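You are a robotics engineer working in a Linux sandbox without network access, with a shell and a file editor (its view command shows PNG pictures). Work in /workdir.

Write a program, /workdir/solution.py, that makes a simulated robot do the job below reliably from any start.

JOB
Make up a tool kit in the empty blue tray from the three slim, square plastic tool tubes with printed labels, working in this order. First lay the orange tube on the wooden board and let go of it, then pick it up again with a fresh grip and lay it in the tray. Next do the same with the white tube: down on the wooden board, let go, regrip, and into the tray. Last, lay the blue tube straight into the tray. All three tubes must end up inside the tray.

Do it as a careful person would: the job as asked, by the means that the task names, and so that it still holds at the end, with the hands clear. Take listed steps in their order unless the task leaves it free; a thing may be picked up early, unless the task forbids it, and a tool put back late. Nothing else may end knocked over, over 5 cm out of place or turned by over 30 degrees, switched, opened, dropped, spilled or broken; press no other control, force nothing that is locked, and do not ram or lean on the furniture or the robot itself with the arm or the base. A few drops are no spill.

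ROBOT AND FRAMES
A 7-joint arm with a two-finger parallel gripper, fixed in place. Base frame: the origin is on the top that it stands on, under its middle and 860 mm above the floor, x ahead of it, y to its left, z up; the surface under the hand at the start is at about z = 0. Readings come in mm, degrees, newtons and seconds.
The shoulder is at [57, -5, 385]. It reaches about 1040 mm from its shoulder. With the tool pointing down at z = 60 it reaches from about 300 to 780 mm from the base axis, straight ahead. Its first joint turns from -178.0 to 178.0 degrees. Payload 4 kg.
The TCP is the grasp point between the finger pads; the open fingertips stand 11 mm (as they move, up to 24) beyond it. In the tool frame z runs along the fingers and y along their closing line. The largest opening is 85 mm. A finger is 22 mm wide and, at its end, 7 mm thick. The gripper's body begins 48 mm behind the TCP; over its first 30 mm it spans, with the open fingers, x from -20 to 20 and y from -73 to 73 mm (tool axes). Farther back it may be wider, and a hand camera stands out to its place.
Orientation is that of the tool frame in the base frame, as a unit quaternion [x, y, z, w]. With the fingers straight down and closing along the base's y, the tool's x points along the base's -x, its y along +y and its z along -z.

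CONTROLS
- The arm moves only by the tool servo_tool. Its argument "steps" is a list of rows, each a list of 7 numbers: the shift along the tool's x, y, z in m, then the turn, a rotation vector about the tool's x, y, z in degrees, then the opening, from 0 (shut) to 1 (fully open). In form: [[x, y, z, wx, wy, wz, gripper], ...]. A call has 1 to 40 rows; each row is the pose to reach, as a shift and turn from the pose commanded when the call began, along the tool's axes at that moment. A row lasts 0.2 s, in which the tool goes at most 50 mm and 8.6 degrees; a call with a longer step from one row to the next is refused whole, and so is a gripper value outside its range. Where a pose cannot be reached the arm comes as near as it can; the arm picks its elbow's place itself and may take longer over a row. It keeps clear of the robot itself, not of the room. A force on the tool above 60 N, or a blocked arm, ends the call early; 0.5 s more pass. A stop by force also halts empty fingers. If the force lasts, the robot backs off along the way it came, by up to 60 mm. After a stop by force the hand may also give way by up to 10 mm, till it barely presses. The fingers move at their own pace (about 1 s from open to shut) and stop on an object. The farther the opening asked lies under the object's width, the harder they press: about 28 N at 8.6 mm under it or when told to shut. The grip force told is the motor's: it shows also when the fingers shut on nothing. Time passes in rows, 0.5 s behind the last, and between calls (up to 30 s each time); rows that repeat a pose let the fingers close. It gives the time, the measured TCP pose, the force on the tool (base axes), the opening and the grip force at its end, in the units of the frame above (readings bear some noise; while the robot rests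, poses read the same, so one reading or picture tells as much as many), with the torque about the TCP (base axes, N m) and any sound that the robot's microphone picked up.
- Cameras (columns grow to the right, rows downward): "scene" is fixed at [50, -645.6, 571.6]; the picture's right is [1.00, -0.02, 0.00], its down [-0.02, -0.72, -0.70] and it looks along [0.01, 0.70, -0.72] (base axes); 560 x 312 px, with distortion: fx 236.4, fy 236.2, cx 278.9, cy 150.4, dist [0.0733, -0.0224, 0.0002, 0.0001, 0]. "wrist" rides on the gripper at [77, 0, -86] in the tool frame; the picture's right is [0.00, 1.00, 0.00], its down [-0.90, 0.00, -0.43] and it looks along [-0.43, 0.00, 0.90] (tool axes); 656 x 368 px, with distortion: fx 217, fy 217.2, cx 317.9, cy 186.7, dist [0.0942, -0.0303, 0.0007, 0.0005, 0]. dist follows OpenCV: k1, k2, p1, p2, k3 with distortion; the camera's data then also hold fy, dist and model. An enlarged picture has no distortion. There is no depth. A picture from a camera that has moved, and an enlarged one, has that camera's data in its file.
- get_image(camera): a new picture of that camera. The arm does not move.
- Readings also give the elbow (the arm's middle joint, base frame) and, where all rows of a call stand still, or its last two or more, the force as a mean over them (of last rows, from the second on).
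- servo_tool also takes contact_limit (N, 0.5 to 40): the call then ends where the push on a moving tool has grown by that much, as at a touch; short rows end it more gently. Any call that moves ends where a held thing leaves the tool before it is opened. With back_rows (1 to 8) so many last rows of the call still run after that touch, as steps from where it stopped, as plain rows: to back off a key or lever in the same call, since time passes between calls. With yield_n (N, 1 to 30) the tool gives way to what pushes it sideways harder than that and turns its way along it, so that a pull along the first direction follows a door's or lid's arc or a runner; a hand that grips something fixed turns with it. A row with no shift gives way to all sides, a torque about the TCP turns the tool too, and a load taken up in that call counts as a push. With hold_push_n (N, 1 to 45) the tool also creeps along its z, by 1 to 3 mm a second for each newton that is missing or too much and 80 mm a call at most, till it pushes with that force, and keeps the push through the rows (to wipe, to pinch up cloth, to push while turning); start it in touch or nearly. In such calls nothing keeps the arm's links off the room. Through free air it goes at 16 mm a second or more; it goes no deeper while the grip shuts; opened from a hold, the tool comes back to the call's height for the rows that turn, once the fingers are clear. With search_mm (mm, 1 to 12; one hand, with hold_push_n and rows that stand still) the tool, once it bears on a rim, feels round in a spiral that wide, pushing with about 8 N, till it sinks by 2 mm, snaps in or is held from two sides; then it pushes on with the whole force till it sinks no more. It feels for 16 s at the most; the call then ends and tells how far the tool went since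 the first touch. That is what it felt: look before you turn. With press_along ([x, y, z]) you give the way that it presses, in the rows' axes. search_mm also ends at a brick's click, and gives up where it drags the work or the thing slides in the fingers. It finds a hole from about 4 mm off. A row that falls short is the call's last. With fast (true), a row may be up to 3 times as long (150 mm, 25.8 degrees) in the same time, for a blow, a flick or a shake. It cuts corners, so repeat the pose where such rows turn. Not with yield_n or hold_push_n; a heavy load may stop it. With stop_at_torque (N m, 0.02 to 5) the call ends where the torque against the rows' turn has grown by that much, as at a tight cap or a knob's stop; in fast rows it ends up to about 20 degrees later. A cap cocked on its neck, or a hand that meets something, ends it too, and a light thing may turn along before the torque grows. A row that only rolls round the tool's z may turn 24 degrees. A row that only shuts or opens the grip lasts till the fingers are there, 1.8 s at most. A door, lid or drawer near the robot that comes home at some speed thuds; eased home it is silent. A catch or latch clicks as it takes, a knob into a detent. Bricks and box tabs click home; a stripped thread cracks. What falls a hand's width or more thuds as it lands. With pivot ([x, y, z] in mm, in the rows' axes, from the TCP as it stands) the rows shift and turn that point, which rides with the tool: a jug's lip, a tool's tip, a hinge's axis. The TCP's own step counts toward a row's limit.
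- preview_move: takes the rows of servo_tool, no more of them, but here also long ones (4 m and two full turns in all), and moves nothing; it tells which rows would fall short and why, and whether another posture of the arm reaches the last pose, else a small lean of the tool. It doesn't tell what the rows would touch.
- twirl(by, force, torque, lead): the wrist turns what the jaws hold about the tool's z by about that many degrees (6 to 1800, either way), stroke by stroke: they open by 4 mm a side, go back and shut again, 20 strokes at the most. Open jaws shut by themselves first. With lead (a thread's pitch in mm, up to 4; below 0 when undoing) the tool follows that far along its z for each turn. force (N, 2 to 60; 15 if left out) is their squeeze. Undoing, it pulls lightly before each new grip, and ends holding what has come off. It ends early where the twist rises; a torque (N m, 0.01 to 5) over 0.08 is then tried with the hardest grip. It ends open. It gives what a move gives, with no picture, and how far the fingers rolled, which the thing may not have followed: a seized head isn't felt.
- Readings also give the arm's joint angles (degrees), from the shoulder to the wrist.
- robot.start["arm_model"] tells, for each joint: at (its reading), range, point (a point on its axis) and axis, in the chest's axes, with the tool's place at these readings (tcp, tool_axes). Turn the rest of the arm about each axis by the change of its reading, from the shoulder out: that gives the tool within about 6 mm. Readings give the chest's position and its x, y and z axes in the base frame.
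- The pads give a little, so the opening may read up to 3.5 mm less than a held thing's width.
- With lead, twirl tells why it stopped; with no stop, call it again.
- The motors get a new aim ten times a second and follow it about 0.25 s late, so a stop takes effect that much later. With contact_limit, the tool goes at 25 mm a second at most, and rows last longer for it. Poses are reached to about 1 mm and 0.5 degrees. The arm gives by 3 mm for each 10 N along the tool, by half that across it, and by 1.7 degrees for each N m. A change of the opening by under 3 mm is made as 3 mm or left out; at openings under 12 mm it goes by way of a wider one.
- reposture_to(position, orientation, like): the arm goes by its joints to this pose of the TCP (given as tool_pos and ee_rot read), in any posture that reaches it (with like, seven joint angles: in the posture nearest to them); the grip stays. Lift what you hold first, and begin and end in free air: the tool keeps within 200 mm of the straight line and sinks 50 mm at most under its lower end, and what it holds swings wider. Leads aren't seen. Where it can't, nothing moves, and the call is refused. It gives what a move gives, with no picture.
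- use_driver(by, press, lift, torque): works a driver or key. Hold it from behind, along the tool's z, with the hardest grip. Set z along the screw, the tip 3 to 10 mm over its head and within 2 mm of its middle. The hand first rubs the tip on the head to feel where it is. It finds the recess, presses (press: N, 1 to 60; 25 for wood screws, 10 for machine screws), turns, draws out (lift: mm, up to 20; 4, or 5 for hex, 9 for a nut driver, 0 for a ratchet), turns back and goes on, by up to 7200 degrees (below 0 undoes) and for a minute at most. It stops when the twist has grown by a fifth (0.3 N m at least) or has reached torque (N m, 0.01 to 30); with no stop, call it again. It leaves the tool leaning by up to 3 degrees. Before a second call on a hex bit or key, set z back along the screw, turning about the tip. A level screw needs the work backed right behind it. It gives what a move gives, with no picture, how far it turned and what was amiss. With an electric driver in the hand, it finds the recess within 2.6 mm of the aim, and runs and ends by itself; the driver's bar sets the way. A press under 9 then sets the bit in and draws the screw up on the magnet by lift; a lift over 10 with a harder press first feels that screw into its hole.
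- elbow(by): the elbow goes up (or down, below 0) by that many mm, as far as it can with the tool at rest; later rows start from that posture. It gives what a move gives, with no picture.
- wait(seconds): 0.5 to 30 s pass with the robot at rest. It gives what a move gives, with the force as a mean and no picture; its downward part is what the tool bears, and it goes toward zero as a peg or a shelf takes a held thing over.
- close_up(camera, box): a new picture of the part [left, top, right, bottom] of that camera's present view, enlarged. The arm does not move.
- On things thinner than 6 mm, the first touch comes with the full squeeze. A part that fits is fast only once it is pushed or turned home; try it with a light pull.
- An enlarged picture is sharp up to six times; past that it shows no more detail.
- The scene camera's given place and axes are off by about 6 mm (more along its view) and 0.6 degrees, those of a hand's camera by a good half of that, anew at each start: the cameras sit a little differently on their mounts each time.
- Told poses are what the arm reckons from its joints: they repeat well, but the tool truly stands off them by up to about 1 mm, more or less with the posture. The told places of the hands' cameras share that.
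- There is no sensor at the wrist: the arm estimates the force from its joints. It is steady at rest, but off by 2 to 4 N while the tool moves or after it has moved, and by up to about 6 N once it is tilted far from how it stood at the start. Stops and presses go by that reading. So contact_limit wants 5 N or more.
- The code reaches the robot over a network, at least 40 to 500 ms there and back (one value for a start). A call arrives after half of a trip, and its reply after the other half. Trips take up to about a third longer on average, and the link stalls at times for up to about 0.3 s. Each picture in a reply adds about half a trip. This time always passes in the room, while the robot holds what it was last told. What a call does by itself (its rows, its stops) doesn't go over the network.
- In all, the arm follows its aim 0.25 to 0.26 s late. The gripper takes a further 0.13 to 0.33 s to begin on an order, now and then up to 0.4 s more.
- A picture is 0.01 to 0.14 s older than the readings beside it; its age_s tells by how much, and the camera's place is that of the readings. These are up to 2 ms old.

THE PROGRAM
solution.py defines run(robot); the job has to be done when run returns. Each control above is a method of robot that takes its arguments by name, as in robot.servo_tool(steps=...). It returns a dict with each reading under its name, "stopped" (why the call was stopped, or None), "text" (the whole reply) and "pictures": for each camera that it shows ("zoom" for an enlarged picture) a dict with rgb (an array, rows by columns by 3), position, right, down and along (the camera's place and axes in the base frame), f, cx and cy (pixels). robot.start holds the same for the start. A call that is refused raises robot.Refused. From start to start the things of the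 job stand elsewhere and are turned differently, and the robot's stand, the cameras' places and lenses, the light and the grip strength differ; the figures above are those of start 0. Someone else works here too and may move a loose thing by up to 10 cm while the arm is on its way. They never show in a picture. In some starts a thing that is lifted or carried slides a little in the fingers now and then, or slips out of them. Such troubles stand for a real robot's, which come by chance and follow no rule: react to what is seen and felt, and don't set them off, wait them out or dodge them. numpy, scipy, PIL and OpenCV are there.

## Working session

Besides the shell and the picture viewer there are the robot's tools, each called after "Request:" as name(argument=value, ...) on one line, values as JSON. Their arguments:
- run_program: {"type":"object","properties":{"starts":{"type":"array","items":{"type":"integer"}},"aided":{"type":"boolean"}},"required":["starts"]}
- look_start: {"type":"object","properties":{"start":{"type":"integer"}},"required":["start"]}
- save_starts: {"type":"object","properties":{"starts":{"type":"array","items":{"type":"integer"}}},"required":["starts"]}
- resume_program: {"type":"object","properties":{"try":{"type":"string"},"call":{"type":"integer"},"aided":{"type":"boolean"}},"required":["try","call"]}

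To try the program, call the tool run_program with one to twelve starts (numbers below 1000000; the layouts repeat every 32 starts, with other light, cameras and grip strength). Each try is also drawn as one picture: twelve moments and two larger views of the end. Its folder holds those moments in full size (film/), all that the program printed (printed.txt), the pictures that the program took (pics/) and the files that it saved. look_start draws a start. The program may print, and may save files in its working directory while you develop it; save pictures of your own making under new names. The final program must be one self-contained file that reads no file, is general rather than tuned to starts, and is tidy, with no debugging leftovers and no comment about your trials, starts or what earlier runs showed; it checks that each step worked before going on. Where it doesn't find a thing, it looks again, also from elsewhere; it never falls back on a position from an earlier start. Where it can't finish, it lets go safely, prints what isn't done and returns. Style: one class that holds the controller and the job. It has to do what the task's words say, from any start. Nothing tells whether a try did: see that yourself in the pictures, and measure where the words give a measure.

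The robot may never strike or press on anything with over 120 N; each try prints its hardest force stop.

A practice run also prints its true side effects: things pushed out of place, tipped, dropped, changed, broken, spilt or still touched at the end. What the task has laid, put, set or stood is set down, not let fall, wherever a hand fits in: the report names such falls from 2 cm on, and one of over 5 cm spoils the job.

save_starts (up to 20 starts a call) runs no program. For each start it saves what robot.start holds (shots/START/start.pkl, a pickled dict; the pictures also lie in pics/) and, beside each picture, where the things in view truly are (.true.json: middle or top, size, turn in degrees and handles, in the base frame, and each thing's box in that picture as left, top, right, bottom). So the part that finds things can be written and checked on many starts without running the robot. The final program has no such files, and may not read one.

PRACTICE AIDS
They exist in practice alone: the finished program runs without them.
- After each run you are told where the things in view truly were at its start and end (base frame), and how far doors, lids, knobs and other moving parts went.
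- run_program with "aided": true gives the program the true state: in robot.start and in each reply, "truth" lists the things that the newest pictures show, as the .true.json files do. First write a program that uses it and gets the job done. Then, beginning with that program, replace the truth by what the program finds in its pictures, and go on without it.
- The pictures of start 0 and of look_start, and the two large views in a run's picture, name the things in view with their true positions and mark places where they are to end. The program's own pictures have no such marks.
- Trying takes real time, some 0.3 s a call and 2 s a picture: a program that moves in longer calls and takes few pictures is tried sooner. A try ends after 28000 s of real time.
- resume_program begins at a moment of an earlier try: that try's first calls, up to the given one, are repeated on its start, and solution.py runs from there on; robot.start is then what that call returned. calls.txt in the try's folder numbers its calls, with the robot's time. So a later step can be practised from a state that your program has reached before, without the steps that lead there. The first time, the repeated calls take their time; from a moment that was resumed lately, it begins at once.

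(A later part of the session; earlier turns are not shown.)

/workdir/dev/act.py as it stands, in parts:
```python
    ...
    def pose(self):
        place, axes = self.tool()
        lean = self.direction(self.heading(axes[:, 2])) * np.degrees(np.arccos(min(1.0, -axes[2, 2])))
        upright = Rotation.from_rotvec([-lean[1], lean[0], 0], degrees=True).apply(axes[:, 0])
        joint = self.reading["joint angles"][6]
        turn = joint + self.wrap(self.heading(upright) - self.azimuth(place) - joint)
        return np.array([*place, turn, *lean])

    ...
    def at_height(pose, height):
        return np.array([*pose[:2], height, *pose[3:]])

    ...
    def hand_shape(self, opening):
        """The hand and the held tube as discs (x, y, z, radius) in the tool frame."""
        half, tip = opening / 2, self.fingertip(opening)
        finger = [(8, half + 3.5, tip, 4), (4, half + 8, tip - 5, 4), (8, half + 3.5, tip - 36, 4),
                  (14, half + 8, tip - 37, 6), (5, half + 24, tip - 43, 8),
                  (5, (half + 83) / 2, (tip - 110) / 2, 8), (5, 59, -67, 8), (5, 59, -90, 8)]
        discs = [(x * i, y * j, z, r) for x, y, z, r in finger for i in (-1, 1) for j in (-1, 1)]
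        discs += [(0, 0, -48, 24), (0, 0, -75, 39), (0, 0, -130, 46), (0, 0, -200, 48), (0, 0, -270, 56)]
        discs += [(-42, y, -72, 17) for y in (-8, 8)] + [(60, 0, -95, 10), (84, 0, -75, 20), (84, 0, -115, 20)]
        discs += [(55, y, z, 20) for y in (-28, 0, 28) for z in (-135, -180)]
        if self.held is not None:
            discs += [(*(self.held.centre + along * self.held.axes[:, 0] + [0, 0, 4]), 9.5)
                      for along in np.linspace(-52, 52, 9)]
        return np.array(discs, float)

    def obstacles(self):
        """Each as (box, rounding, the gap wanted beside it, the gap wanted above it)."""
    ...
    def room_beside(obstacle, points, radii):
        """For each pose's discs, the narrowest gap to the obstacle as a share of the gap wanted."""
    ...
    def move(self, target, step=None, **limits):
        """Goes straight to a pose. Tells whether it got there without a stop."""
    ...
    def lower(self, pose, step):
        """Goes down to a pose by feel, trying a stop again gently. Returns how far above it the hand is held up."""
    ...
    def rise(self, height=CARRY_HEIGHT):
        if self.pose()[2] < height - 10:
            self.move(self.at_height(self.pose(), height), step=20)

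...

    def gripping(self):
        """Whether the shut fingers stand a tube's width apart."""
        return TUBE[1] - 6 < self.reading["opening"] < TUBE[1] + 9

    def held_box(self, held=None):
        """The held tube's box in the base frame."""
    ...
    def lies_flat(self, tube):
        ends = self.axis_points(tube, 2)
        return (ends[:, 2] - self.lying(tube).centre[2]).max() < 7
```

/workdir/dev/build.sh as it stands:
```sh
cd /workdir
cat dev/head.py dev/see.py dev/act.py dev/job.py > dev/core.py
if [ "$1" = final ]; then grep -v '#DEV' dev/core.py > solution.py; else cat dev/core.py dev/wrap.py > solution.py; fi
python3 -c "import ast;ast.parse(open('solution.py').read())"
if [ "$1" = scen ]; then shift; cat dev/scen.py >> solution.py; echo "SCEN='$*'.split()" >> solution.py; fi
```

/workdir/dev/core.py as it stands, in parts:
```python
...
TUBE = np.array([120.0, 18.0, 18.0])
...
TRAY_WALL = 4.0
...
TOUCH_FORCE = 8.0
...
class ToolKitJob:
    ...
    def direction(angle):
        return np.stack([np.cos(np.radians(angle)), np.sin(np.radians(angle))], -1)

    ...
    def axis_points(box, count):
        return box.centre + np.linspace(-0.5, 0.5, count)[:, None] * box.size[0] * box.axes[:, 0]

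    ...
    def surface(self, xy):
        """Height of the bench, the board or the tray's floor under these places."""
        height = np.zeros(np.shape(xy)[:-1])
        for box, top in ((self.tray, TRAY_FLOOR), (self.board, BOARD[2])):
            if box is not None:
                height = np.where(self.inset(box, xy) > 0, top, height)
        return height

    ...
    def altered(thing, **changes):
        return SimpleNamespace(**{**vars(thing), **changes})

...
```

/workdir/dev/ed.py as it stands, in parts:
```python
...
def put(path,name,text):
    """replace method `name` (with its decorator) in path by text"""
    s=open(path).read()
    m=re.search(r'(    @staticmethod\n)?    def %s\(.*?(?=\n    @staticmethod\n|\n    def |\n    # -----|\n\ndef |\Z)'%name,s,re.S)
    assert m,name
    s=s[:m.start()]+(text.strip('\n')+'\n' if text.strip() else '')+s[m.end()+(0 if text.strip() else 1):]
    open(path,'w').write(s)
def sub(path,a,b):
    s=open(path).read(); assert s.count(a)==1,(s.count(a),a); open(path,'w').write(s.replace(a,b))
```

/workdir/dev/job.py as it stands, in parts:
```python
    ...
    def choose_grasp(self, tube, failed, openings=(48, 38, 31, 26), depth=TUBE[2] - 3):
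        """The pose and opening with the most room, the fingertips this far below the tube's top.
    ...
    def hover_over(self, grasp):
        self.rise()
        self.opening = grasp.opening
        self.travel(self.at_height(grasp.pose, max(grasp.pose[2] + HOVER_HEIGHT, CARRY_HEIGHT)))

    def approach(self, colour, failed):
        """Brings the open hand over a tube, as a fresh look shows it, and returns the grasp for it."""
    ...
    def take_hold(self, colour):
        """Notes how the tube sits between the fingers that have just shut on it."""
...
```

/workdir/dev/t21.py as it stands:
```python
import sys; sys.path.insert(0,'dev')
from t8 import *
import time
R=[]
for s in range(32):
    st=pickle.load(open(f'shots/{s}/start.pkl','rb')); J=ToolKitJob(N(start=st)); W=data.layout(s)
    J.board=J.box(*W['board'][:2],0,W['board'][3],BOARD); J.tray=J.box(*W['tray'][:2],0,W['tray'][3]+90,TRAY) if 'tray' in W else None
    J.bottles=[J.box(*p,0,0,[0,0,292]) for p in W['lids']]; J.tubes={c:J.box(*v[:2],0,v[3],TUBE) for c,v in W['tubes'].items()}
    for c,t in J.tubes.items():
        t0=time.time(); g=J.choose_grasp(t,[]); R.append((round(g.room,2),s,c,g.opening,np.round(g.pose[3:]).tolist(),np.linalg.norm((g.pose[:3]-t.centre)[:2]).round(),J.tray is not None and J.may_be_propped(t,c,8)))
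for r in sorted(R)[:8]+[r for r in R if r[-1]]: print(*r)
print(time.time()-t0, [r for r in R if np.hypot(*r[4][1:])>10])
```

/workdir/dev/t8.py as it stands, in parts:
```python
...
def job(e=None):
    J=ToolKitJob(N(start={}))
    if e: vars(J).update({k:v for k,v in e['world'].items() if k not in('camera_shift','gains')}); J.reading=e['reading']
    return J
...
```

```bash
cd /workdir; cat dev/job.py; cat dev/wrap.py; cat dev/scen.py; cat dev/ed.py
```

```text
    # ------------------------------------------------------------------ choosing grasps and places

    def turning_cost(self, poses):
        """Speaks for little turning, and against the ends of the wrist's range."""
        return (np.abs(poses[:, 3] - self.pose()[3]) / 2500 + np.maximum(np.abs(poses[:, 3]) - 115, 0) / 200
                + 10 * (np.abs(poses[:, 3]) > MAX_TURN))

    def choose_grasp(self, tube, failed, openings=(48, 38, 31, 26), depth=TUBE[2] - 3):
        """The pose and opening with the most room, the fingertips this far below the tube's top.

        It is square on the tube's middle where that is possible.
        """
        options = itertools.product((0, 180), (0, -12, 12, -24, 24, -34, 34), range(-24, 25, 6), (0, -12, 12))
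        flips, shifts, rolls, tilts = np.array(list(options), float).T
        yaws = self.heading(tube.axes[:, 0]) + flips
        slope = np.clip(np.degrees(np.arcsin(tube.axes[2, 0])), -25, 25) * self.direction(self.footing(tube)[2])
        leans = slope + rolls[:, None] * self.direction(yaws + 90) + tilts[:, None] * self.direction(yaws)
        targets = tube.centre + shifts[:, None] * tube.axes[:, 0]
        offsets = np.tile([0, 0, self.fingertip(TUBE[1]) - depth + TUBE[2] / 2], (len(targets), 1))
        askew = np.linalg.norm(self.poses_for(targets, yaws, leans, offsets)[:, 4:] - slope, axis=1)
        offsets[:, 2] += 18 * np.sin(np.radians(askew))
        poses = self.poses_for(targets, yaws, leans, offsets)
        cost = np.abs(shifts) / 170 + askew / 45 + self.turning_cost(poses)
        for place in failed:
            cost += 0.25 * (np.linalg.norm(poses[:, :2] - place[:2], axis=1) < 8)
        grasps = []
        for opening in openings:
            room = self.room(poses, opening, ignoring=tube)
            merit = 1 - (1 - room) ** 2 - (48 - opening) / 70 - cost
            i = merit.argmax()
            grasps.append(SimpleNamespace(pose=poses[i], opening=opening, merit=merit[i], room=room[i]))
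        return max(grasps, key=lambda grasp: grasp.merit)

    def placings(self, slab, top, spots, opening, failed):
        """For each spot (along, across, angle) on the slab, the best pose to lay the held tube there."""
        ways = np.array(list(itertools.product((0, 180), (0, -7, 7))), float)
        flips, rolls = np.tile(ways, (len(spots), 1)).T
        each = np.repeat(spots, len(ways), axis=0)
        yaws = self.heading(slab.axes[:, 0]) + each[:, 2] + flips
        pitch = np.clip(np.degrees(np.arcsin(self.held.axes[2, 0])), -25, 25)
        leans = pitch * self.direction(yaws) + rolls[:, None] * self.direction(yaws + 90)
        places = slab.centre[:2] + each[:, :2] @ slab.axes[:2, :2].T
        targets = np.column_stack([places, np.full(len(each), top + TUBE[2] / 2)])
        poses = self.poses_for(targets, yaws, leans, np.tile(self.held.centre, (len(each), 1)))
        lowest = (self.corners(self.held) @ self.frames(poses)[:, 2].T).min(axis=0) + poses[:, 2]
        poses[:, 2] += top - lowest
        merit = self.room(poses, opening) - np.abs(rolls) / 50 - (top - lowest) / 60 - self.turning_cost(poses)
        for place in failed:
            merit -= 0.5 * self.ramp(np.linalg.norm(poses[:, :2] - place[:2], axis=1), 60, 10)
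        best = merit.reshape(len(spots), -1).argmax(axis=1) + np.arange(len(spots)) * len(ways)
        return poses[best], merit[best], places[best], yaws[best]

    def choose_board_place(self, failed):
        """A bare place near the board's middle, with room for the open fingers."""
        spots = np.array(list(itertools.product(range(-90, 91, 15), range(-60, 61, 15), range(0, 180, 15))), float)
        poses, merit, _, _ = self.placings(self.board, BOARD[2], spots, 50, failed)
        ends = np.abs(spots[:, :2]) + TUBE[0] / 2 * np.abs(self.direction(spots[:, 2]))
        merit -= np.hypot(spots[:, 0], spots[:, 1]) / 600 + ((BOARD[:2] / 2 - ends).min(axis=1) < 45)
        merit -= np.linalg.norm(poses[:, :2] - self.pose()[:2], axis=1) / 3000
        self.merit = merit.max() #DEV
        return poses[merit.argmax()]

    def choose_tray_place(self, failed):
        """A place on the tray's floor that leaves the most room for this tube and for those still to come."""
        spots = np.array(list(itertools.product(range(-54, 55, 9), range(-42, 43, 6), (0, -15, 15, -30, 30, -45, 45))),
                         float)
        ends = np.abs(spots[:, :2]) + TUBE[0] / 2 * np.abs(self.direction(spots[:, 2]))
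        spots = spots[(TRAY[:2] / 2 - ends).min(axis=1) > 12]
        poses, merit, places, yaws = self.placings(self.tray, TRAY_FLOOR, spots, RELEASE_OPENING, failed)
        merit -= np.abs(spots[:, 2]) / 400
        keep = np.argsort(-merit)[:600]
        poses, merit, places, yaws = poses[keep], merit[keep].astype(np.float32), places[keep], yaws[keep]
        to_come = 2 - sum(self.inset(self.tray, tube.centre) > 0 for tube in self.tubes.values())
        worth = merit
        if to_come > 0:
            points, radii = self.discs_at(poses, RELEASE_OPENING)
            low = points[:, :, 2].min(axis=0) < TRAY[2]
            after = np.array([self.room_beside((self.box(*place, TRAY_FLOOR, yaw, TUBE), 0, 10, 5),
                                               points[:, low], radii[low]) for place, yaw in zip(places, yaws)])
            after = np.minimum(after, merit).astype(np.float32)
            if to_come == 1:
                worth = np.minimum(merit, after.max(axis=1))
            else:
                worth = np.minimum(merit, [np.minimum(np.minimum(row, after).max(axis=1), row).max() for row in after])
        near = np.linalg.norm(poses[:, :2] - self.pose()[:2], axis=1) < 15
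        best = np.argmax(worth + 0.2 * merit + 0.1 * near)
        self.merit = (merit[best], worth[best], spots[keep][best]) #DEV
        return poses[best]

    # ------------------------------------------------------------------ the job

    def close_to(self, pose):
        """Whether the hand stands over this pose, so that a view from here serves for it."""
        change = np.abs(pose - self.pose())
        return np.hypot(*change[:2]) < 25 and change[3] < 20

    def hover_over(self, grasp):
        self.rise()
        self.opening = grasp.opening
        self.travel(self.at_height(grasp.pose, max(grasp.pose[2] + HOVER_HEIGHT, CARRY_HEIGHT)))

    def approach(self, colour, failed):
        """Brings the open hand over a tube, as a fresh look shows it, and returns the grasp for it."""
        tube = self.tubes.get(colour) or self.locate(colour)
        self.hover_over(self.choose_grasp(tube, failed))
        for _ in range(6):
            before, tube = tube, self.locate(colour, self.look())
            grasp = self.choose_grasp(tube, failed)
            settled = self.close_to(grasp.pose) or self.same_place(before, tube)
            self.hover_over(grasp)
            if settled:
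                return grasp
        raise RuntimeError(f"the {colour} tube is not seen at the same place twice")

    def drag_clear(self, colour):
        """Drags a tube that lies too close to something for a finger into the open, by pressing on its top."""
        tube = self.tubes[colour]
        others = [item for item in self.obstacles() if item[0] is not tube]
        ways = np.column_stack([self.direction(np.arange(0, 360, 15)), np.zeros(24)])
        clearance = 0.0
        for distance in (8, 16, 24):
            points = self.axis_points(tube, 9) + distance * ways[:, None]
            clearance += np.min([self.room_beside(item, points, 0) * item[2] for item in others], axis=0)
        way = ways[clearance.argmax()]
        tube.centre = tube.centre + 3 * way
        press = self.choose_grasp(tube, [], openings=(0,), depth=0)
        self.hover_over(press)
        self.lower(self.at_height(press.pose, press.pose[2] - 10), 5)
        self.move(self.pose() + np.append(24 * way, np.zeros(3)), 4, hold_push_n=TOUCH_FORCE)
        tube.centre = tube.centre + 20 * way
        self.rise()

    def take_hold(self, colour):
        """Notes how the tube sits between the fingers that have just shut on it."""
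        place, axes = self.tool()
        tube = self.tubes.pop(colour)
        along = tube.axes[:, 0] @ axes
        pitch = Rotation.from_euler("y", -np.arctan(along[2] / along[0])).as_matrix()
        self.held = SimpleNamespace(centre=(tube.centre - place) @ axes * [1, 0, 1], axes=pitch, size=TUBE,
                                    colour=colour, taken_at=self.pose())
        self.measure_held(self.look())

    def let_go(self, opening):
        self.set_opening(opening)
        if self.held is not None:
            self.put_held_tube_off()
        self.rise(max(self.pose()[2] + 60, CARRY_HEIGHT))

    def lift(self):
        """Lifts the held tube; one that lay far out on the bench is drawn inward as it rises."""
        self.move(self.at_height(self.pose(), self.pose()[2] + 12), step=8)
        if self.held is not None:
            start = self.pose()
            upright = self.at_height(start, max(start[2] + 40, CARRY_HEIGHT))
            inward = upright.copy()
            inward[:2] += (self.direction(self.heading(self.board.centre - start[:3]))
                           * np.clip(-self.inset(self.board, start) - 60, 0, 50))
            free = self.room(self.line(start, inward, 10), self.reading["opening"]).min() > 0.9
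            self.move(inward if free else upright, step=20)

    def pick(self, colour, failed):
        """Takes a tube and lifts it. Tells whether it is in the hand."""
        grasp = self.approach(colour, failed)
        if grasp.room < 0.15 and self.lies_flat(self.tubes[colour]):
            self.drag_clear(colour)
            grasp = self.approach(colour, failed)
        short = self.lower(grasp.pose, 10)
        if short > (11 if failed else 7):
            failed.append(grasp.pose)
            self.rise()
            return False
        if short > 2:
            self.move(self.at_height(self.pose(), self.pose()[2] + 2))
        self.set_opening(GRIP_OPENING)
        if self.gripping():
            self.take_hold(colour)
        if self.held is None or abs(self.held.centre[0]) > TUBE[0] / 2 - 15:
            failed.append(grasp.pose)
            self.let_go(grasp.opening)
            return False
        self.lift()
        return self.held is not None

    def set_down(self, pose):
        """Lowers the held tube by feel. Tells whether it has come to rest at the height of this pose."""
        self.move(self.at_height(pose, pose[2] + 14), 8, contact_limit=TOUCH_FORCE)
        if self.held is not None:
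            self.lower(self.at_height(pose, pose[2] - 12), 2.5)
        return self.held is not None and abs(self.pose()[2] - pose[2]) < 8

    def lay(self, goal):
        """Carries the held tube to the board or the tray, sets it down and lets go. Tells whether it got there."""
        choose = self.choose_board_place if goal == "board" else self.choose_tray_place
        failed = []
        pose = choose(failed)
        for _ in range(8):
            self.travel(self.at_height(pose, CARRY_HEIGHT))
            if self.held is not None:
                view = self.look()
                self.measure_held(view)
                self.check_slab(goal, self.past_held_tube(view))
            if self.held is None:
                return False
            pose = choose(failed)
            if not self.close_to(pose) or self.pose()[2] > CARRY_HEIGHT + 20:
                continue
            self.travel(self.at_height(pose, CARRY_HEIGHT))
            if self.held is not None and self.set_down(pose):
                self.let_go(48 if goal == "board" else RELEASE_OPENING)
                return True
            failed.append(pose)
            self.rise()
            if self.held is not None:
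                view = self.close_view(pose)
                self.check_slab(goal, view)
                self.check_neighbours(view, pose[:3], None)
            if self.held is None:
                return False
            pose = choose(failed)
        raise RuntimeError(f"no free place is found on the {goal}")

    def rests_on(self, tube, goal):
        slab = self.board if goal == "board" else self.tray
        return self.lies_flat(tube) and self.inset(slab, self.corners(tube)).min() > -8

    def transfer(self, colour, goal):
        """One step of the job, tried again where the tube is missed, gets lost or ends up elsewhere."""
        failed = []
        for _ in range(12):
            if self.pick(colour, failed) and self.lay(goal):
                view = self.look()
                self.check_slab(goal, view)
                if self.rests_on(self.locate(colour, view), goal):
                    return
            else:
                tube = self.locate(colour)
                if goal == "tray" and self.rests_on(tube, goal) and self.choose_grasp(tube, failed).room < 0.25:
                    return
        raise RuntimeError(f"the {colour} tube could not be laid on the {goal}")

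    def tubes_outside(self):
        """Looks into the tray from above and returns the colours of the tubes that do not lie in it."""
        view = self.close_view(self.tray.centre)
        self.check_slab("tray", view)
        return [colour for colour, goal in STEPS
                if goal == "tray" and not self.rests_on(self.locate(colour, view), goal)]

    def give_up(self):
        """Lays a held tube back where it was taken from and lifts the hand clear."""
        if self.held is not None:
            pose = self.held.taken_at
            try:
                self.travel(self.at_height(pose, max(pose[2] + 40, CARRY_HEIGHT)))
            except RuntimeError:
                pose = self.pose()
            if self.held is not None:
                self.lower(self.at_height(pose, 15), 5)
                self.let_go(RELEASE_OPENING)
        self.rise(VIEW_HEIGHT)

    def run(self):
        steps = list(STEPS)
        try:
            self.survey()
            for _ in range(3):
                while steps:
                    self.transfer(*steps[0])
                    steps.pop(0)
                steps = [(colour, "tray") for colour in self.tubes_outside()]
                if not steps:
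                    print("The orange, the white and the blue tube lie in the tray.")
                    return
            raise RuntimeError("the tubes do not stay in the tray")
        except (RuntimeError, self.robot.Refused) as trouble:
            undone = [f"laying the {colour} tube on the {goal}" for colour, goal in steps] or ["the last check"]
            print(f"Stopped, because {trouble}. Not done: {', '.join(undone)}.")
            self.give_up()


def run(robot):
    ToolKitJob(robot).run()


import pickle as _pk, traceback as _tb, time as _time
np.set_printoptions(suppress=True,linewidth=200)
_run = run
def _scenario(self): pass
def run(robot):
    LOG=[]; T={'t':robot.start.get('truth')}; F=open('log.txt','w'); NOTE=[]
    def out(s,note=False):
        F.write(s+'\n'); F.flush()
        if note: NOTE.append(s[:70])
    ToolKitJob.note=staticmethod(out)
    def fmt(v):
        if isinstance(v,SimpleNamespace):
            if hasattr(v,'axes'): return '<%s y%.0f p%.0f%s>'%(np.round(v.centre,1),ToolKitJob.heading(v.axes[:,0]),np.degrees(np.arcsin(v.axes[2,0])),' s%.2f'%v.score if hasattr(v,'score') else '')
            if hasattr(v,'pose'): return '%s w%d room%.2f'%(np.round(v.pose),v.opening,v.room)
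            return 'view'
        if isinstance(v,np.ndarray): return str(np.round(v))
        if isinstance(v,(list,tuple)): return '['+','.join(fmt(x) for x in v)+']'
        if isinstance(v,float): return '%.2f'%v
        return '' if callable(v) else str(v)
    def near(b,names):
        c=[t for t in T['t'] or [] if t['name'] in names and ('centre' in t or 'tray' in t['name'])]
        if not c or b is None: return ''
        t=min(c,key=lambda t:np.linalg.norm(np.array(t.get('centre',t.get('top')))[:2]-b.centre[:2])); p=np.array(t.get('centre',t.get('top')))
        return ' ERR %s %.1f tilt %s'%(np.round(b.centre-p,1),(ToolKitJob.heading(b.axes[:,0])-t['yaw']-(90 if 'tray' in t['name'] else 0)+90)%180-90,t.get('tilt'))
    def inhand(self):
        ts=[t for t in self.reading.get('truth') or [] if t['name']=='tool tube']
        if not ts: return ''
        p,a=self.tool(); t=min(ts,key=lambda t:np.linalg.norm(t['centre']-p))
        return ' inhand %s tilt %s'%(np.round((t['centre']-p)@a,1),t.get('tilt'))
    def strip(v):
        if isinstance(v,SimpleNamespace): return SimpleNamespace(**{k:strip(x) for k,x in vars(v).items() if k!='view'})
        if isinstance(v,dict): return {k:strip(x) for k,x in v.items()}
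        if isinstance(v,list): return [strip(x) for x in v]
        return v.copy() if isinstance(v,np.ndarray) else v
    def hook(name,before=False):
        f=getattr(ToolKitJob,name,None)
        if f is None: return
        def g(self,*a,**k):
            if before: out('%6.1f >> %s %s'%(self.reading['time'],name,fmt([v for v in a if isinstance(v,str)])),name not in('transfer','tubes_outside'))
            held=self.held
            r=f(self,*a,**k); x=''; note=False
            if name=='look':
                T['t']=self.shot.get('truth')
                LOG.append(dict(pic=self.shot['pictures']['wrist'],truth=T['t'],reading={k:v for k,v in self.reading.items() if k not in('pictures','truth')},world=strip({k:v for k,v in vars(self).items() if k not in('robot','reading','shot','dbg')}),by=[s.name for s in _tb.extract_stack()[:-1] if s.name!='g'][-2:]))
                return r
            if name=='move':
                if r and held is None and not k: return r
                x=' now %s F%s open %.1f g%.0f %s'%(np.round(self.pose(),1),self.reading['ft_force'],self.reading['opening'],self.reading['grip_force'],(self.reading['stopped'] or '')[8:45])+(inhand(self) if held is not None else '')
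                if not r and not k and self.held is held: x+=' j%s TEXT %s'%(np.round(self.reading['joint angles']),self.reading['text'].replace('\n',' | ')[:600]); note=True
                if self.held is not held: x+=' SLIP'; NOTE.append('SLIP %.0f'%self.reading['time'])
            if name=='set_opening': x=' open %.1f z %.1f F%s %s'%(self.reading['opening'],self.reading['tool_pos'][2],self.reading['ft_force'],self.reading['stopped'] or '')
            if name in('find_tube','triangulate','locate'):
                if name=='find_tube' and 'survey' in [s.name for s in _tb.extract_stack()]: return r
                x=near(r,['tool tube'])+' #%d'%(len(LOG)-1)
                if r is None: x+=' cands '+fmt(sorted([t.score for t in self.dbg])[-2:])
            if name=='survey': x=' '.join(c+fmt(t) for c,t in self.tubes.items())+' cam %s'%np.round(self.camera_shift,1)
            if name=='measure_held': x=fmt(self.held)+(near(self.held_box(),['tool tube']) if self.held is not None else '')+' #%d'%(len(LOG)-1)
            if name in('refit_slab','find_slab'): x=near(r,['blue parts tray'] if r is not None and r.size[0]<300 else ['wooden board'])
            if name.endswith('_place'): x=' merit '+fmt(self.merit if not isinstance(self.merit,tuple) else [float(self.merit[0]),float(self.merit[1]),self.merit[2]])
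            if name in('set_down',) and not r: note=True
            out('%6.1f %s %s -> %s%s'%(self.reading['time'],name,fmt([v for v in a if isinstance(v,(str,np.ndarray,float,int))]),fmt(r),x),note)
            if name=='survey': _scenario(self)
            return r
        setattr(ToolKitJob,name,g)
    for n in('look','move','set_opening','find_tube','triangulate','locate','survey','find_slab','refit_slab','find_bottles','find_upstand','find_parts','choose_grasp','choose_board_place','choose_tray_place','pick','lay','set_down','rests_on','measure_held'): hook(n)
    for n in('transfer','search_tube','search_slab','tubes_outside','drag_clear'): hook(n,True)
    try: _run(robot)
    except Exception as e: out(_tb.format_exc()); NOTE.append('EXC '+repr(e))
    finally: _pk.dump(LOG,open('log.pkl','wb')); print(' | '.join(NOTE[:6]+['..%d'%len(NOTE)]+NOTE[6:][-1:]))


def _put(self,colour,xy,yaw,top):
    """lays the held tube level at xy with its underside at most 2 mm over top, and forgets it"""
    best=None
    for flip in(0,180):
        pitch=np.degrees(np.arcsin(self.held.axes[2,0]))
        p=self.poses_for(np.array([[*xy,top+9+1.5]]),np.array([yaw+flip]),pitch*self.direction(np.array([yaw+flip])),self.held.centre[None])
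        c=self.turning_cost(p)[0]
        if best is None or c<best[0]: best=(c,p[0])
    p=best[1]; self.travel(self.at_height(p,max(CARRY_HEIGHT,p[2]+30)))
    if self.held is not None: self.lower(p,8)
    self.let_go(26); self.rise(150)
    b=self.tubes[colour]; b.centre=b.centre+[15,-12,0]
def _scenario(self):
    rng=np.random.default_rng(int(self.reading['time']*1000)); B=self.board; T=self.tray
    yb=self.footing(B)[2]; yt=self.footing(T)[2]
    def side(box,k,other):  # outward normal of the box's side (axis k) that faces other
        n=box.axes[:2,k]; return n*np.sign((other-box.centre[:2])@n)
    far=self.tubes['white'].centre[:2]
    nb=side(B,1,far); ab=B.axes[:2,0]; nt=side(T,1,B.centre[:2])
    S={}
    S['edge']=lambda:(B.centre[:2]+nb*(135+22)+ab*rng.uniform(0,80),yb+90+rng.uniform(-30,30),30)
    S['rim_out']=lambda:(T.centre[:2]+nt*(70+22),yt+90+rng.uniform(-25,25),35)
    S['rim_in']=lambda:(T.centre[:2]+nt*(70-25),yt+90+rng.uniform(-35,35),35)
    def part(k):
        P=sorted(self.parts,key=lambda p:self.radius(p.centre))[k]; d=side(B,0,2*B.centre[:2]-P.centre[:2])
        a=self.heading(d)+rng.uniform(-50,50); return (P.centre[:2]+self.direction(a)*58,a,62 if k==0 else 54)
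    S['flange']=lambda:part(0)
    S['cover']=lambda:part(-1)
    S['tube']=lambda:(self.tubes['blue'].centre[:2]+side(self.tubes['blue'],1,B.centre[:2])*25,self.footing(self.tubes['blue'])[2]+90+rng.uniform(-30,30),18)
    S['beside']=lambda:(B.centre[:2]+nb*(135+9+4)+ab*rng.uniform(-40,80),yb,30)
    S['wall']=lambda:(T.centre[:2]+nt*(70-4-9-4),yt,35)
    S['outwall']=lambda:(T.centre[:2]+nt*(70+9+4),yt,35)
    S['pair']=lambda:(self.tubes['blue'].centre[:2]+side(self.tubes['blue'],1,B.centre[:2])*21,self.footing(self.tubes['blue'])[2],18)
    c='orange'; res=[]
    for name in SCEN+[None]:
        failed=[]
        for k in range(5):
            if self.pick(c,failed): break
            self.locate(c)
        else: print('RESULT',res,'FAILED'); raise RuntimeError('scenario')
        res.append(k)
        if name is None: break
        res.append(name); self.note('=========== '+name); _put(self,c,*S[name]()); self.locate(c)
    print('RESULT',*res); raise RuntimeError('scenario over')
import re
def put(path,name,text):
    """replace method `name` (with its decorator) in path by text"""
    s=open(path).read()
    m=re.search(r'(    @staticmethod\n)?    def %s\(.*?(?=\n    @staticmethod\n|\n    def |\n    # -----|\n\ndef |\Z)'%name,s,re.S)
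    assert m,name
    s=s[:m.start()]+(text.strip('\n')+'\n' if text.strip() else '')+s[m.end()+(0 if text.strip() else 1):]
    open(path,'w').write(s)
def sub(path,a,b):
    s=open(path).read(); assert s.count(a)==1,(s.count(a),a); open(path,'w').write(s.replace(a,b))
```

```bash
cd /workdir; cp -r dev dev_old3; cat > /tmp/e1.py <<'EOF'
import sys; sys.path.insert(0,'dev')
from ed import put, sub
sub('dev/act.py','''        finger = [(8, half + 3.5, tip, 4), (4, half + 8, tip - 5, 4),''','''        finger = [(8, half + 3.5, tip, 4), (4, half + 8, tip - 5, 4),''')
sub('dev/act.py','''        discs = [(x * i, y * j, z, r) for x, y, z, r in finger''','''        finger += [(8, y, tip, 4) for y in np.arange(TUBE[1] / 2 + 3.5, half, 7.0)]      # its way as it shuts
        discs = [(x * i, y * j, z, r) for x, y, z, r in finger''')
sub('dev/act.py','''"""The hand and the held tube as discs''','''"""The hand and the held tube as discs''')
put('dev/act.py','gripping','''
    def gripping(self):
        """Whether something keeps the shut fingers apart."""
        return self.reading["opening"] > TUBE[1] - 6
''')
sub('dev/job.py','''        if self.gripping():
            self.take_hold(colour)''','''        if self.gripping() and self.reading["opening"] < TUBE[1] + TRAY_WALL / 2:
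            self.take_hold(colour)''')
sub('dev/job.py','''        grasps = []
        for opening in openings:
            room = self.room(poses, opening, ignoring=tube)
            merit = 1 - (1 - room) ** 2 - (48 - opening) / 70 - cost
''','''        grasps = []
        for opening in openings:
            room, above = (self.room(poses + [0, 0, rise, 0, 0, 0], opening, ignoring=tube) for rise in (0, 50))
            merit = 1 - (1 - np.maximum(room, 0)) ** 2 + 3 * np.minimum(above - 0.2, 0) - (48 - opening) / 70 - cost
''')
put('dev/job.py','drag_clear','''
    def drag_clear(self, colour, grasp):
        """Drags a tube that lies too close to something for a finger into the open, by pressing on its top."""
        tube = self.tubes.pop(colour)
        shifts = np.array([[*(distance * self.direction(angle)), 0, 0, 0, 0]
                           for distance in (20, 35, 50) for angle in range(0, 360, 15)])
        way = np.concatenate([self.axis_points(tube, 13) + share * shifts[:, None, :3] for share in (0.3, 0.6, 1)], 1)
        passage = np.min([self.room_beside(item, way, TUBE[1] / 2) for item in self.obstacles()], axis=0)
        same_level = self.surface(tube.centre + shifts[:, :3]) == self.surface(tube.centre)
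        merit = self.room(grasp.pose + shifts, 38) + 2 * np.minimum(passage, 0.2) + same_level
        shift = shifts[np.argmax(merit - np.linalg.norm(shifts, axis=1) / 250)]
        spots = [self.altered(tube, centre=tube.centre + aside * tube.axes[:, 1]) for aside in (0, -4, 4)]
        press = max((self.choose_grasp(spot, [], openings=(0,), depth=0) for spot in spots),
                    key=lambda option: option.merit + option.room / 10)
        self.tubes[colour] = tube
        self.hover_over(press)
        if 4 < self.lower(self.at_height(press.pose, press.pose[2] - 12), 5) < 17:
            self.move(self.pose() + shift, 4, hold_push_n=TOUCH_FORCE)
            tube.centre = tube.centre + shift[:3]
        self.rise()
''')
sub('dev/job.py','''        if grasp.room < 0.15 and self.lies_flat(self.tubes[colour]):
            self.drag_clear(colour)
            grasp = self.approach(colour, failed)
''','''        if grasp.room < 0.15:
            self.drag_clear(colour, grasp)
            return False
''')
EOF
python3 /tmp/e1.py; sh dev/build.sh scen beside wall outwall pair; python3 dev/t21.py 2>&1 | tail -5
```

```text
0.76 26 orange 48 [-5.0, 0.0, 0.0] 12.0 False
0.78 25 orange 48 [44.0, 0.0, 0.0] 34.0 False
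0.83 8 blue 48 [104.0, 0.0, 0.0] 24.0 False
0.83 10 orange 48 [-115.0, 0.0, 0.0] 12.0 False
0.08288121223449707 []
```

Request:
run_program(starts=[40,66,35,37], aided=true)

```text
start 40: the program ran to its end; ended at 360 s after 189 calls; force stops 0; side effects: none; picture: runs/013_start40/film.png
truly, at the start (base frame, mm): tool tube middle [202.0, 431.0, 9.0], turned -135.0 degrees; wooden board top [321.0, 245.0, 30.0], turned 45.0 degrees; blue parts tray top [127.0, 726.0, 4.0], turned 124.0 degrees; tool tube middle [417.0, 74.0, 9.0], turned -126.0 degrees; tool tube middle [583.0, 332.0, 9.0], turned -46.0 degrees; anodised end cover middle [399.0, 322.0, 41.0], turned 57.0 degrees; wooden board middle [321.0, 245.0, 15.0], turned 48.0 degrees; steel flange middle [229.0, 195.0, 46.0], turned 45.0 degrees
truly, at the end (base frame, mm): tool tube middle [604.0, 285.0, 9.0], turned 127.0 degrees; wooden board top [321.0, 245.0, 30.0], turned 45.0 degrees; blue parts tray top [127.0, 726.0, 4.0], turned 124.0 degrees; tool tube middle [419.0, 73.0, 9.0], turned -129.0 degrees; tool tube middle [590.0, 338.0, 9.0], turned -52.0 degrees; anodised end cover middle [399.0, 322.0, 41.0], turned 57.0 degrees; wooden board middle [321.0, 245.0, 15.0], turned 48.0 degrees; steel flange middle [229.0, 195.0, 46.0], turned 45.0 degrees
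RESULT 0 beside 1 wall 1 outwall 1 pair 1
Stopped, because scenario over. Not done: laying the orange tube on the board, laying the orange tube on the tray, laying the white tube on the board, laying the white tube on the tray, laying the blue tube on the tray.
  69.8 >> search_tube [orange] |  104.3 >> drag_clear [orange] |  118.8 >> search_tube [orange] |  155.0 >> search_tube [orange] |  166.1 >> drag_clear [orange] |  180.1 >> search_tube [orange] | ..12 |  323.7 >> search_tube [orange]

start 66: the program ran to its end; ended at 315 s after 173 calls; force stops 0; side effects: none; picture: runs/013_start66/film.png
truly, at the start (base frame, mm): tool tube middle [371.0, 365.0, 9.0], turned -97.0 degrees; wooden board top [350.0, -59.0, 30.0], turned 0.0 degrees; blue parts tray top [581.0, 404.0, 4.0], turned 174.0 degrees; tool tube middle [303.0, -288.0, 9.0], turned -33.0 degrees; tool tube middle [582.0, -296.0, 9.0], turned 13.0 degrees; anodised end cover middle [460.0, -59.0, 41.0], turned 12.0 degrees; wooden board middle [350.0, -59.0, 15.0], turned 3.0 degrees; steel flange middle [250.0, -29.0, 46.0], turned 0.0 degrees
truly, at the end (base frame, mm): 
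truly, parts that move: spray bottle trigger turns from 0 (shut) to 20 (open) degrees: -0 at the start, -0 to -0 on the way, -0 at the end; workbench end cabinet second drawer slides from 0 (shut) to 410 (open) mm: 0 at the start, 0 to 0 on the way, 0 at the end; workbench end cabinet third drawer slides from 0 (shut) to 410 (open) mm: 0 at the start, 0 to 0 on the way, 0 at the end
RESULT 1 beside 1 wall 0 outwall 0 pair 1
Stopped, because scenario over. Not done: laying the orange tube on the board, laying the orange tube on the tray, laying the white tube on the board, laying the white tube on the tray, laying the blue tube on the tray.
  59.6 >> search_tube [orange] |   94.2 >> search_tube [orange] |  107.1 >> drag_clear [orange] |  120.2 >> search_tube [orange] |  157.9 >> search_tube [orange] |  215.3 >> search_tube [orange] | ..9 |  280.7 >> search_tube [orange]

start 35: the program ran to its end; ended at 270 s after 137 calls; force stops 0; side effects: none; picture: runs/013_start35/film.png
truly, at the start (base frame, mm): tool tube middle [455.0, -78.0, 9.0], turned -176.0 degrees; wooden board top [250.0, -245.0, 30.0], turned -45.0 degrees; blue parts tray top [639.0, -105.0, 4.0], turned 139.0 degrees; tool tube middle [62.0, -342.0, 9.0], turned -37.0 degrees; tool tube middle [272.0, -585.0, 9.0], turned 123.0 degrees; anodised end cover middle [328.0, -322.0, 41.0], turned -33.0 degrees; wooden board middle [250.0, -245.0, 15.0], turned -42.0 degrees; steel flange middle [201.0, -153.0, 46.0], turned -45.0 degrees
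truly, at the end (base frame, mm): tool tube middle [153.0, -358.0, 9.0], turned 138.0 degrees; wooden board top [250.0, -245.0, 30.0], turned -45.0 degrees; blue parts tray top [639.0, -105.0, 4.0], turned 139.0 degrees; tool tube middle [62.0, -342.0, 9.0], turned -37.0 degrees; tool tube middle [272.0, -585.0, 9.0], turned 123.0 degrees; steel flange middle [201.0, -153.0, 46.0], turned -45.0 degrees; wooden board middle [250.0, -245.0, 15.0], turned -42.0 degrees; anodised end cover middle [328.0, -322.0, 41.0], turned -33.0 degrees
RESULT [0, 'beside'] FAILED
Stopped, because scenario. Not done: laying the orange tube on the board, laying the orange tube on the tray, laying the white tube on the board, laying the white tube on the tray, laying the blue tube on the tray.
  69.2 >> search_tube [orange] |   96.8 >> drag_clear [orange] |  111.1 >> search_tube [orange] |  137.0 >> drag_clear [orange] |  147.3 >> search_tube [orange] |  174.5 >> drag_clear [orange] | ..11 |  261.2 >> search_tube [orange]

start 37: the program ran to its end; ended at 306 s after 168 calls; force stops 0; side effects: none; picture: runs/013_start37/film.png
truly, at the start (base frame, mm): tool tube middle [430.0, 239.0, 9.0], turned 6.0 degrees; wooden board top [400.0, -11.0, 30.0], turned 0.0 degrees; blue parts tray top [631.0, 375.0, 4.0], turned -155.0 degrees; tool tube middle [413.0, -339.0, 9.0], turned -174.0 degrees; tool tube middle [555.0, -239.0, 9.0], turned 110.0 degrees; anodised end cover middle [510.0, -11.0, 41.0], turned 12.0 degrees; wooden board middle [400.0, -11.0, 15.0], turned 3.0 degrees; steel flange middle [300.0, 19.0, 46.0], turned 0.0 degrees; lid middle [320.0, 400.0, 284.0], turned 50.0 degrees
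truly, at the end (base frame, mm): tool tube middle [500.0, -240.0, 9.0], turned -66.0 degrees; wooden board top [400.0, -11.0, 30.0], turned 0.0 degrees; blue parts tray top [631.0, 375.0, 4.0], turned -155.0 degrees; tool tube middle [413.0, -339.0, 9.0], turned -174.0 degrees; tool tube middle [556.0, -239.0, 9.0], turned 112.0 degrees; anodised end cover middle [510.0, -11.0, 41.0], turned 12.0 degrees; wooden board middle [400.0, -11.0, 15.0], turned 3.0 degrees; steel flange middle [300.0, 19.0, 46.0], turned 0.0 degrees
RESULT 0 beside 1 wall 1 outwall 1 pair 1
Stopped, because scenario over. Not done: laying the orange tube on the board, laying the orange tube on the tray, laying the white tube on the board, laying the white tube on the tray, laying the blue tube on the tray.
  66.9 >> search_tube [orange] |   95.5 >> drag_clear [orange] |  105.1 >> search_tube [orange] |  139.5 >> search_tube [orange] |  149.7 >> drag_clear [orange] |  163.2 >> search_tube [orange] | ..12 |  271.6 >> search_tube [orange]
```

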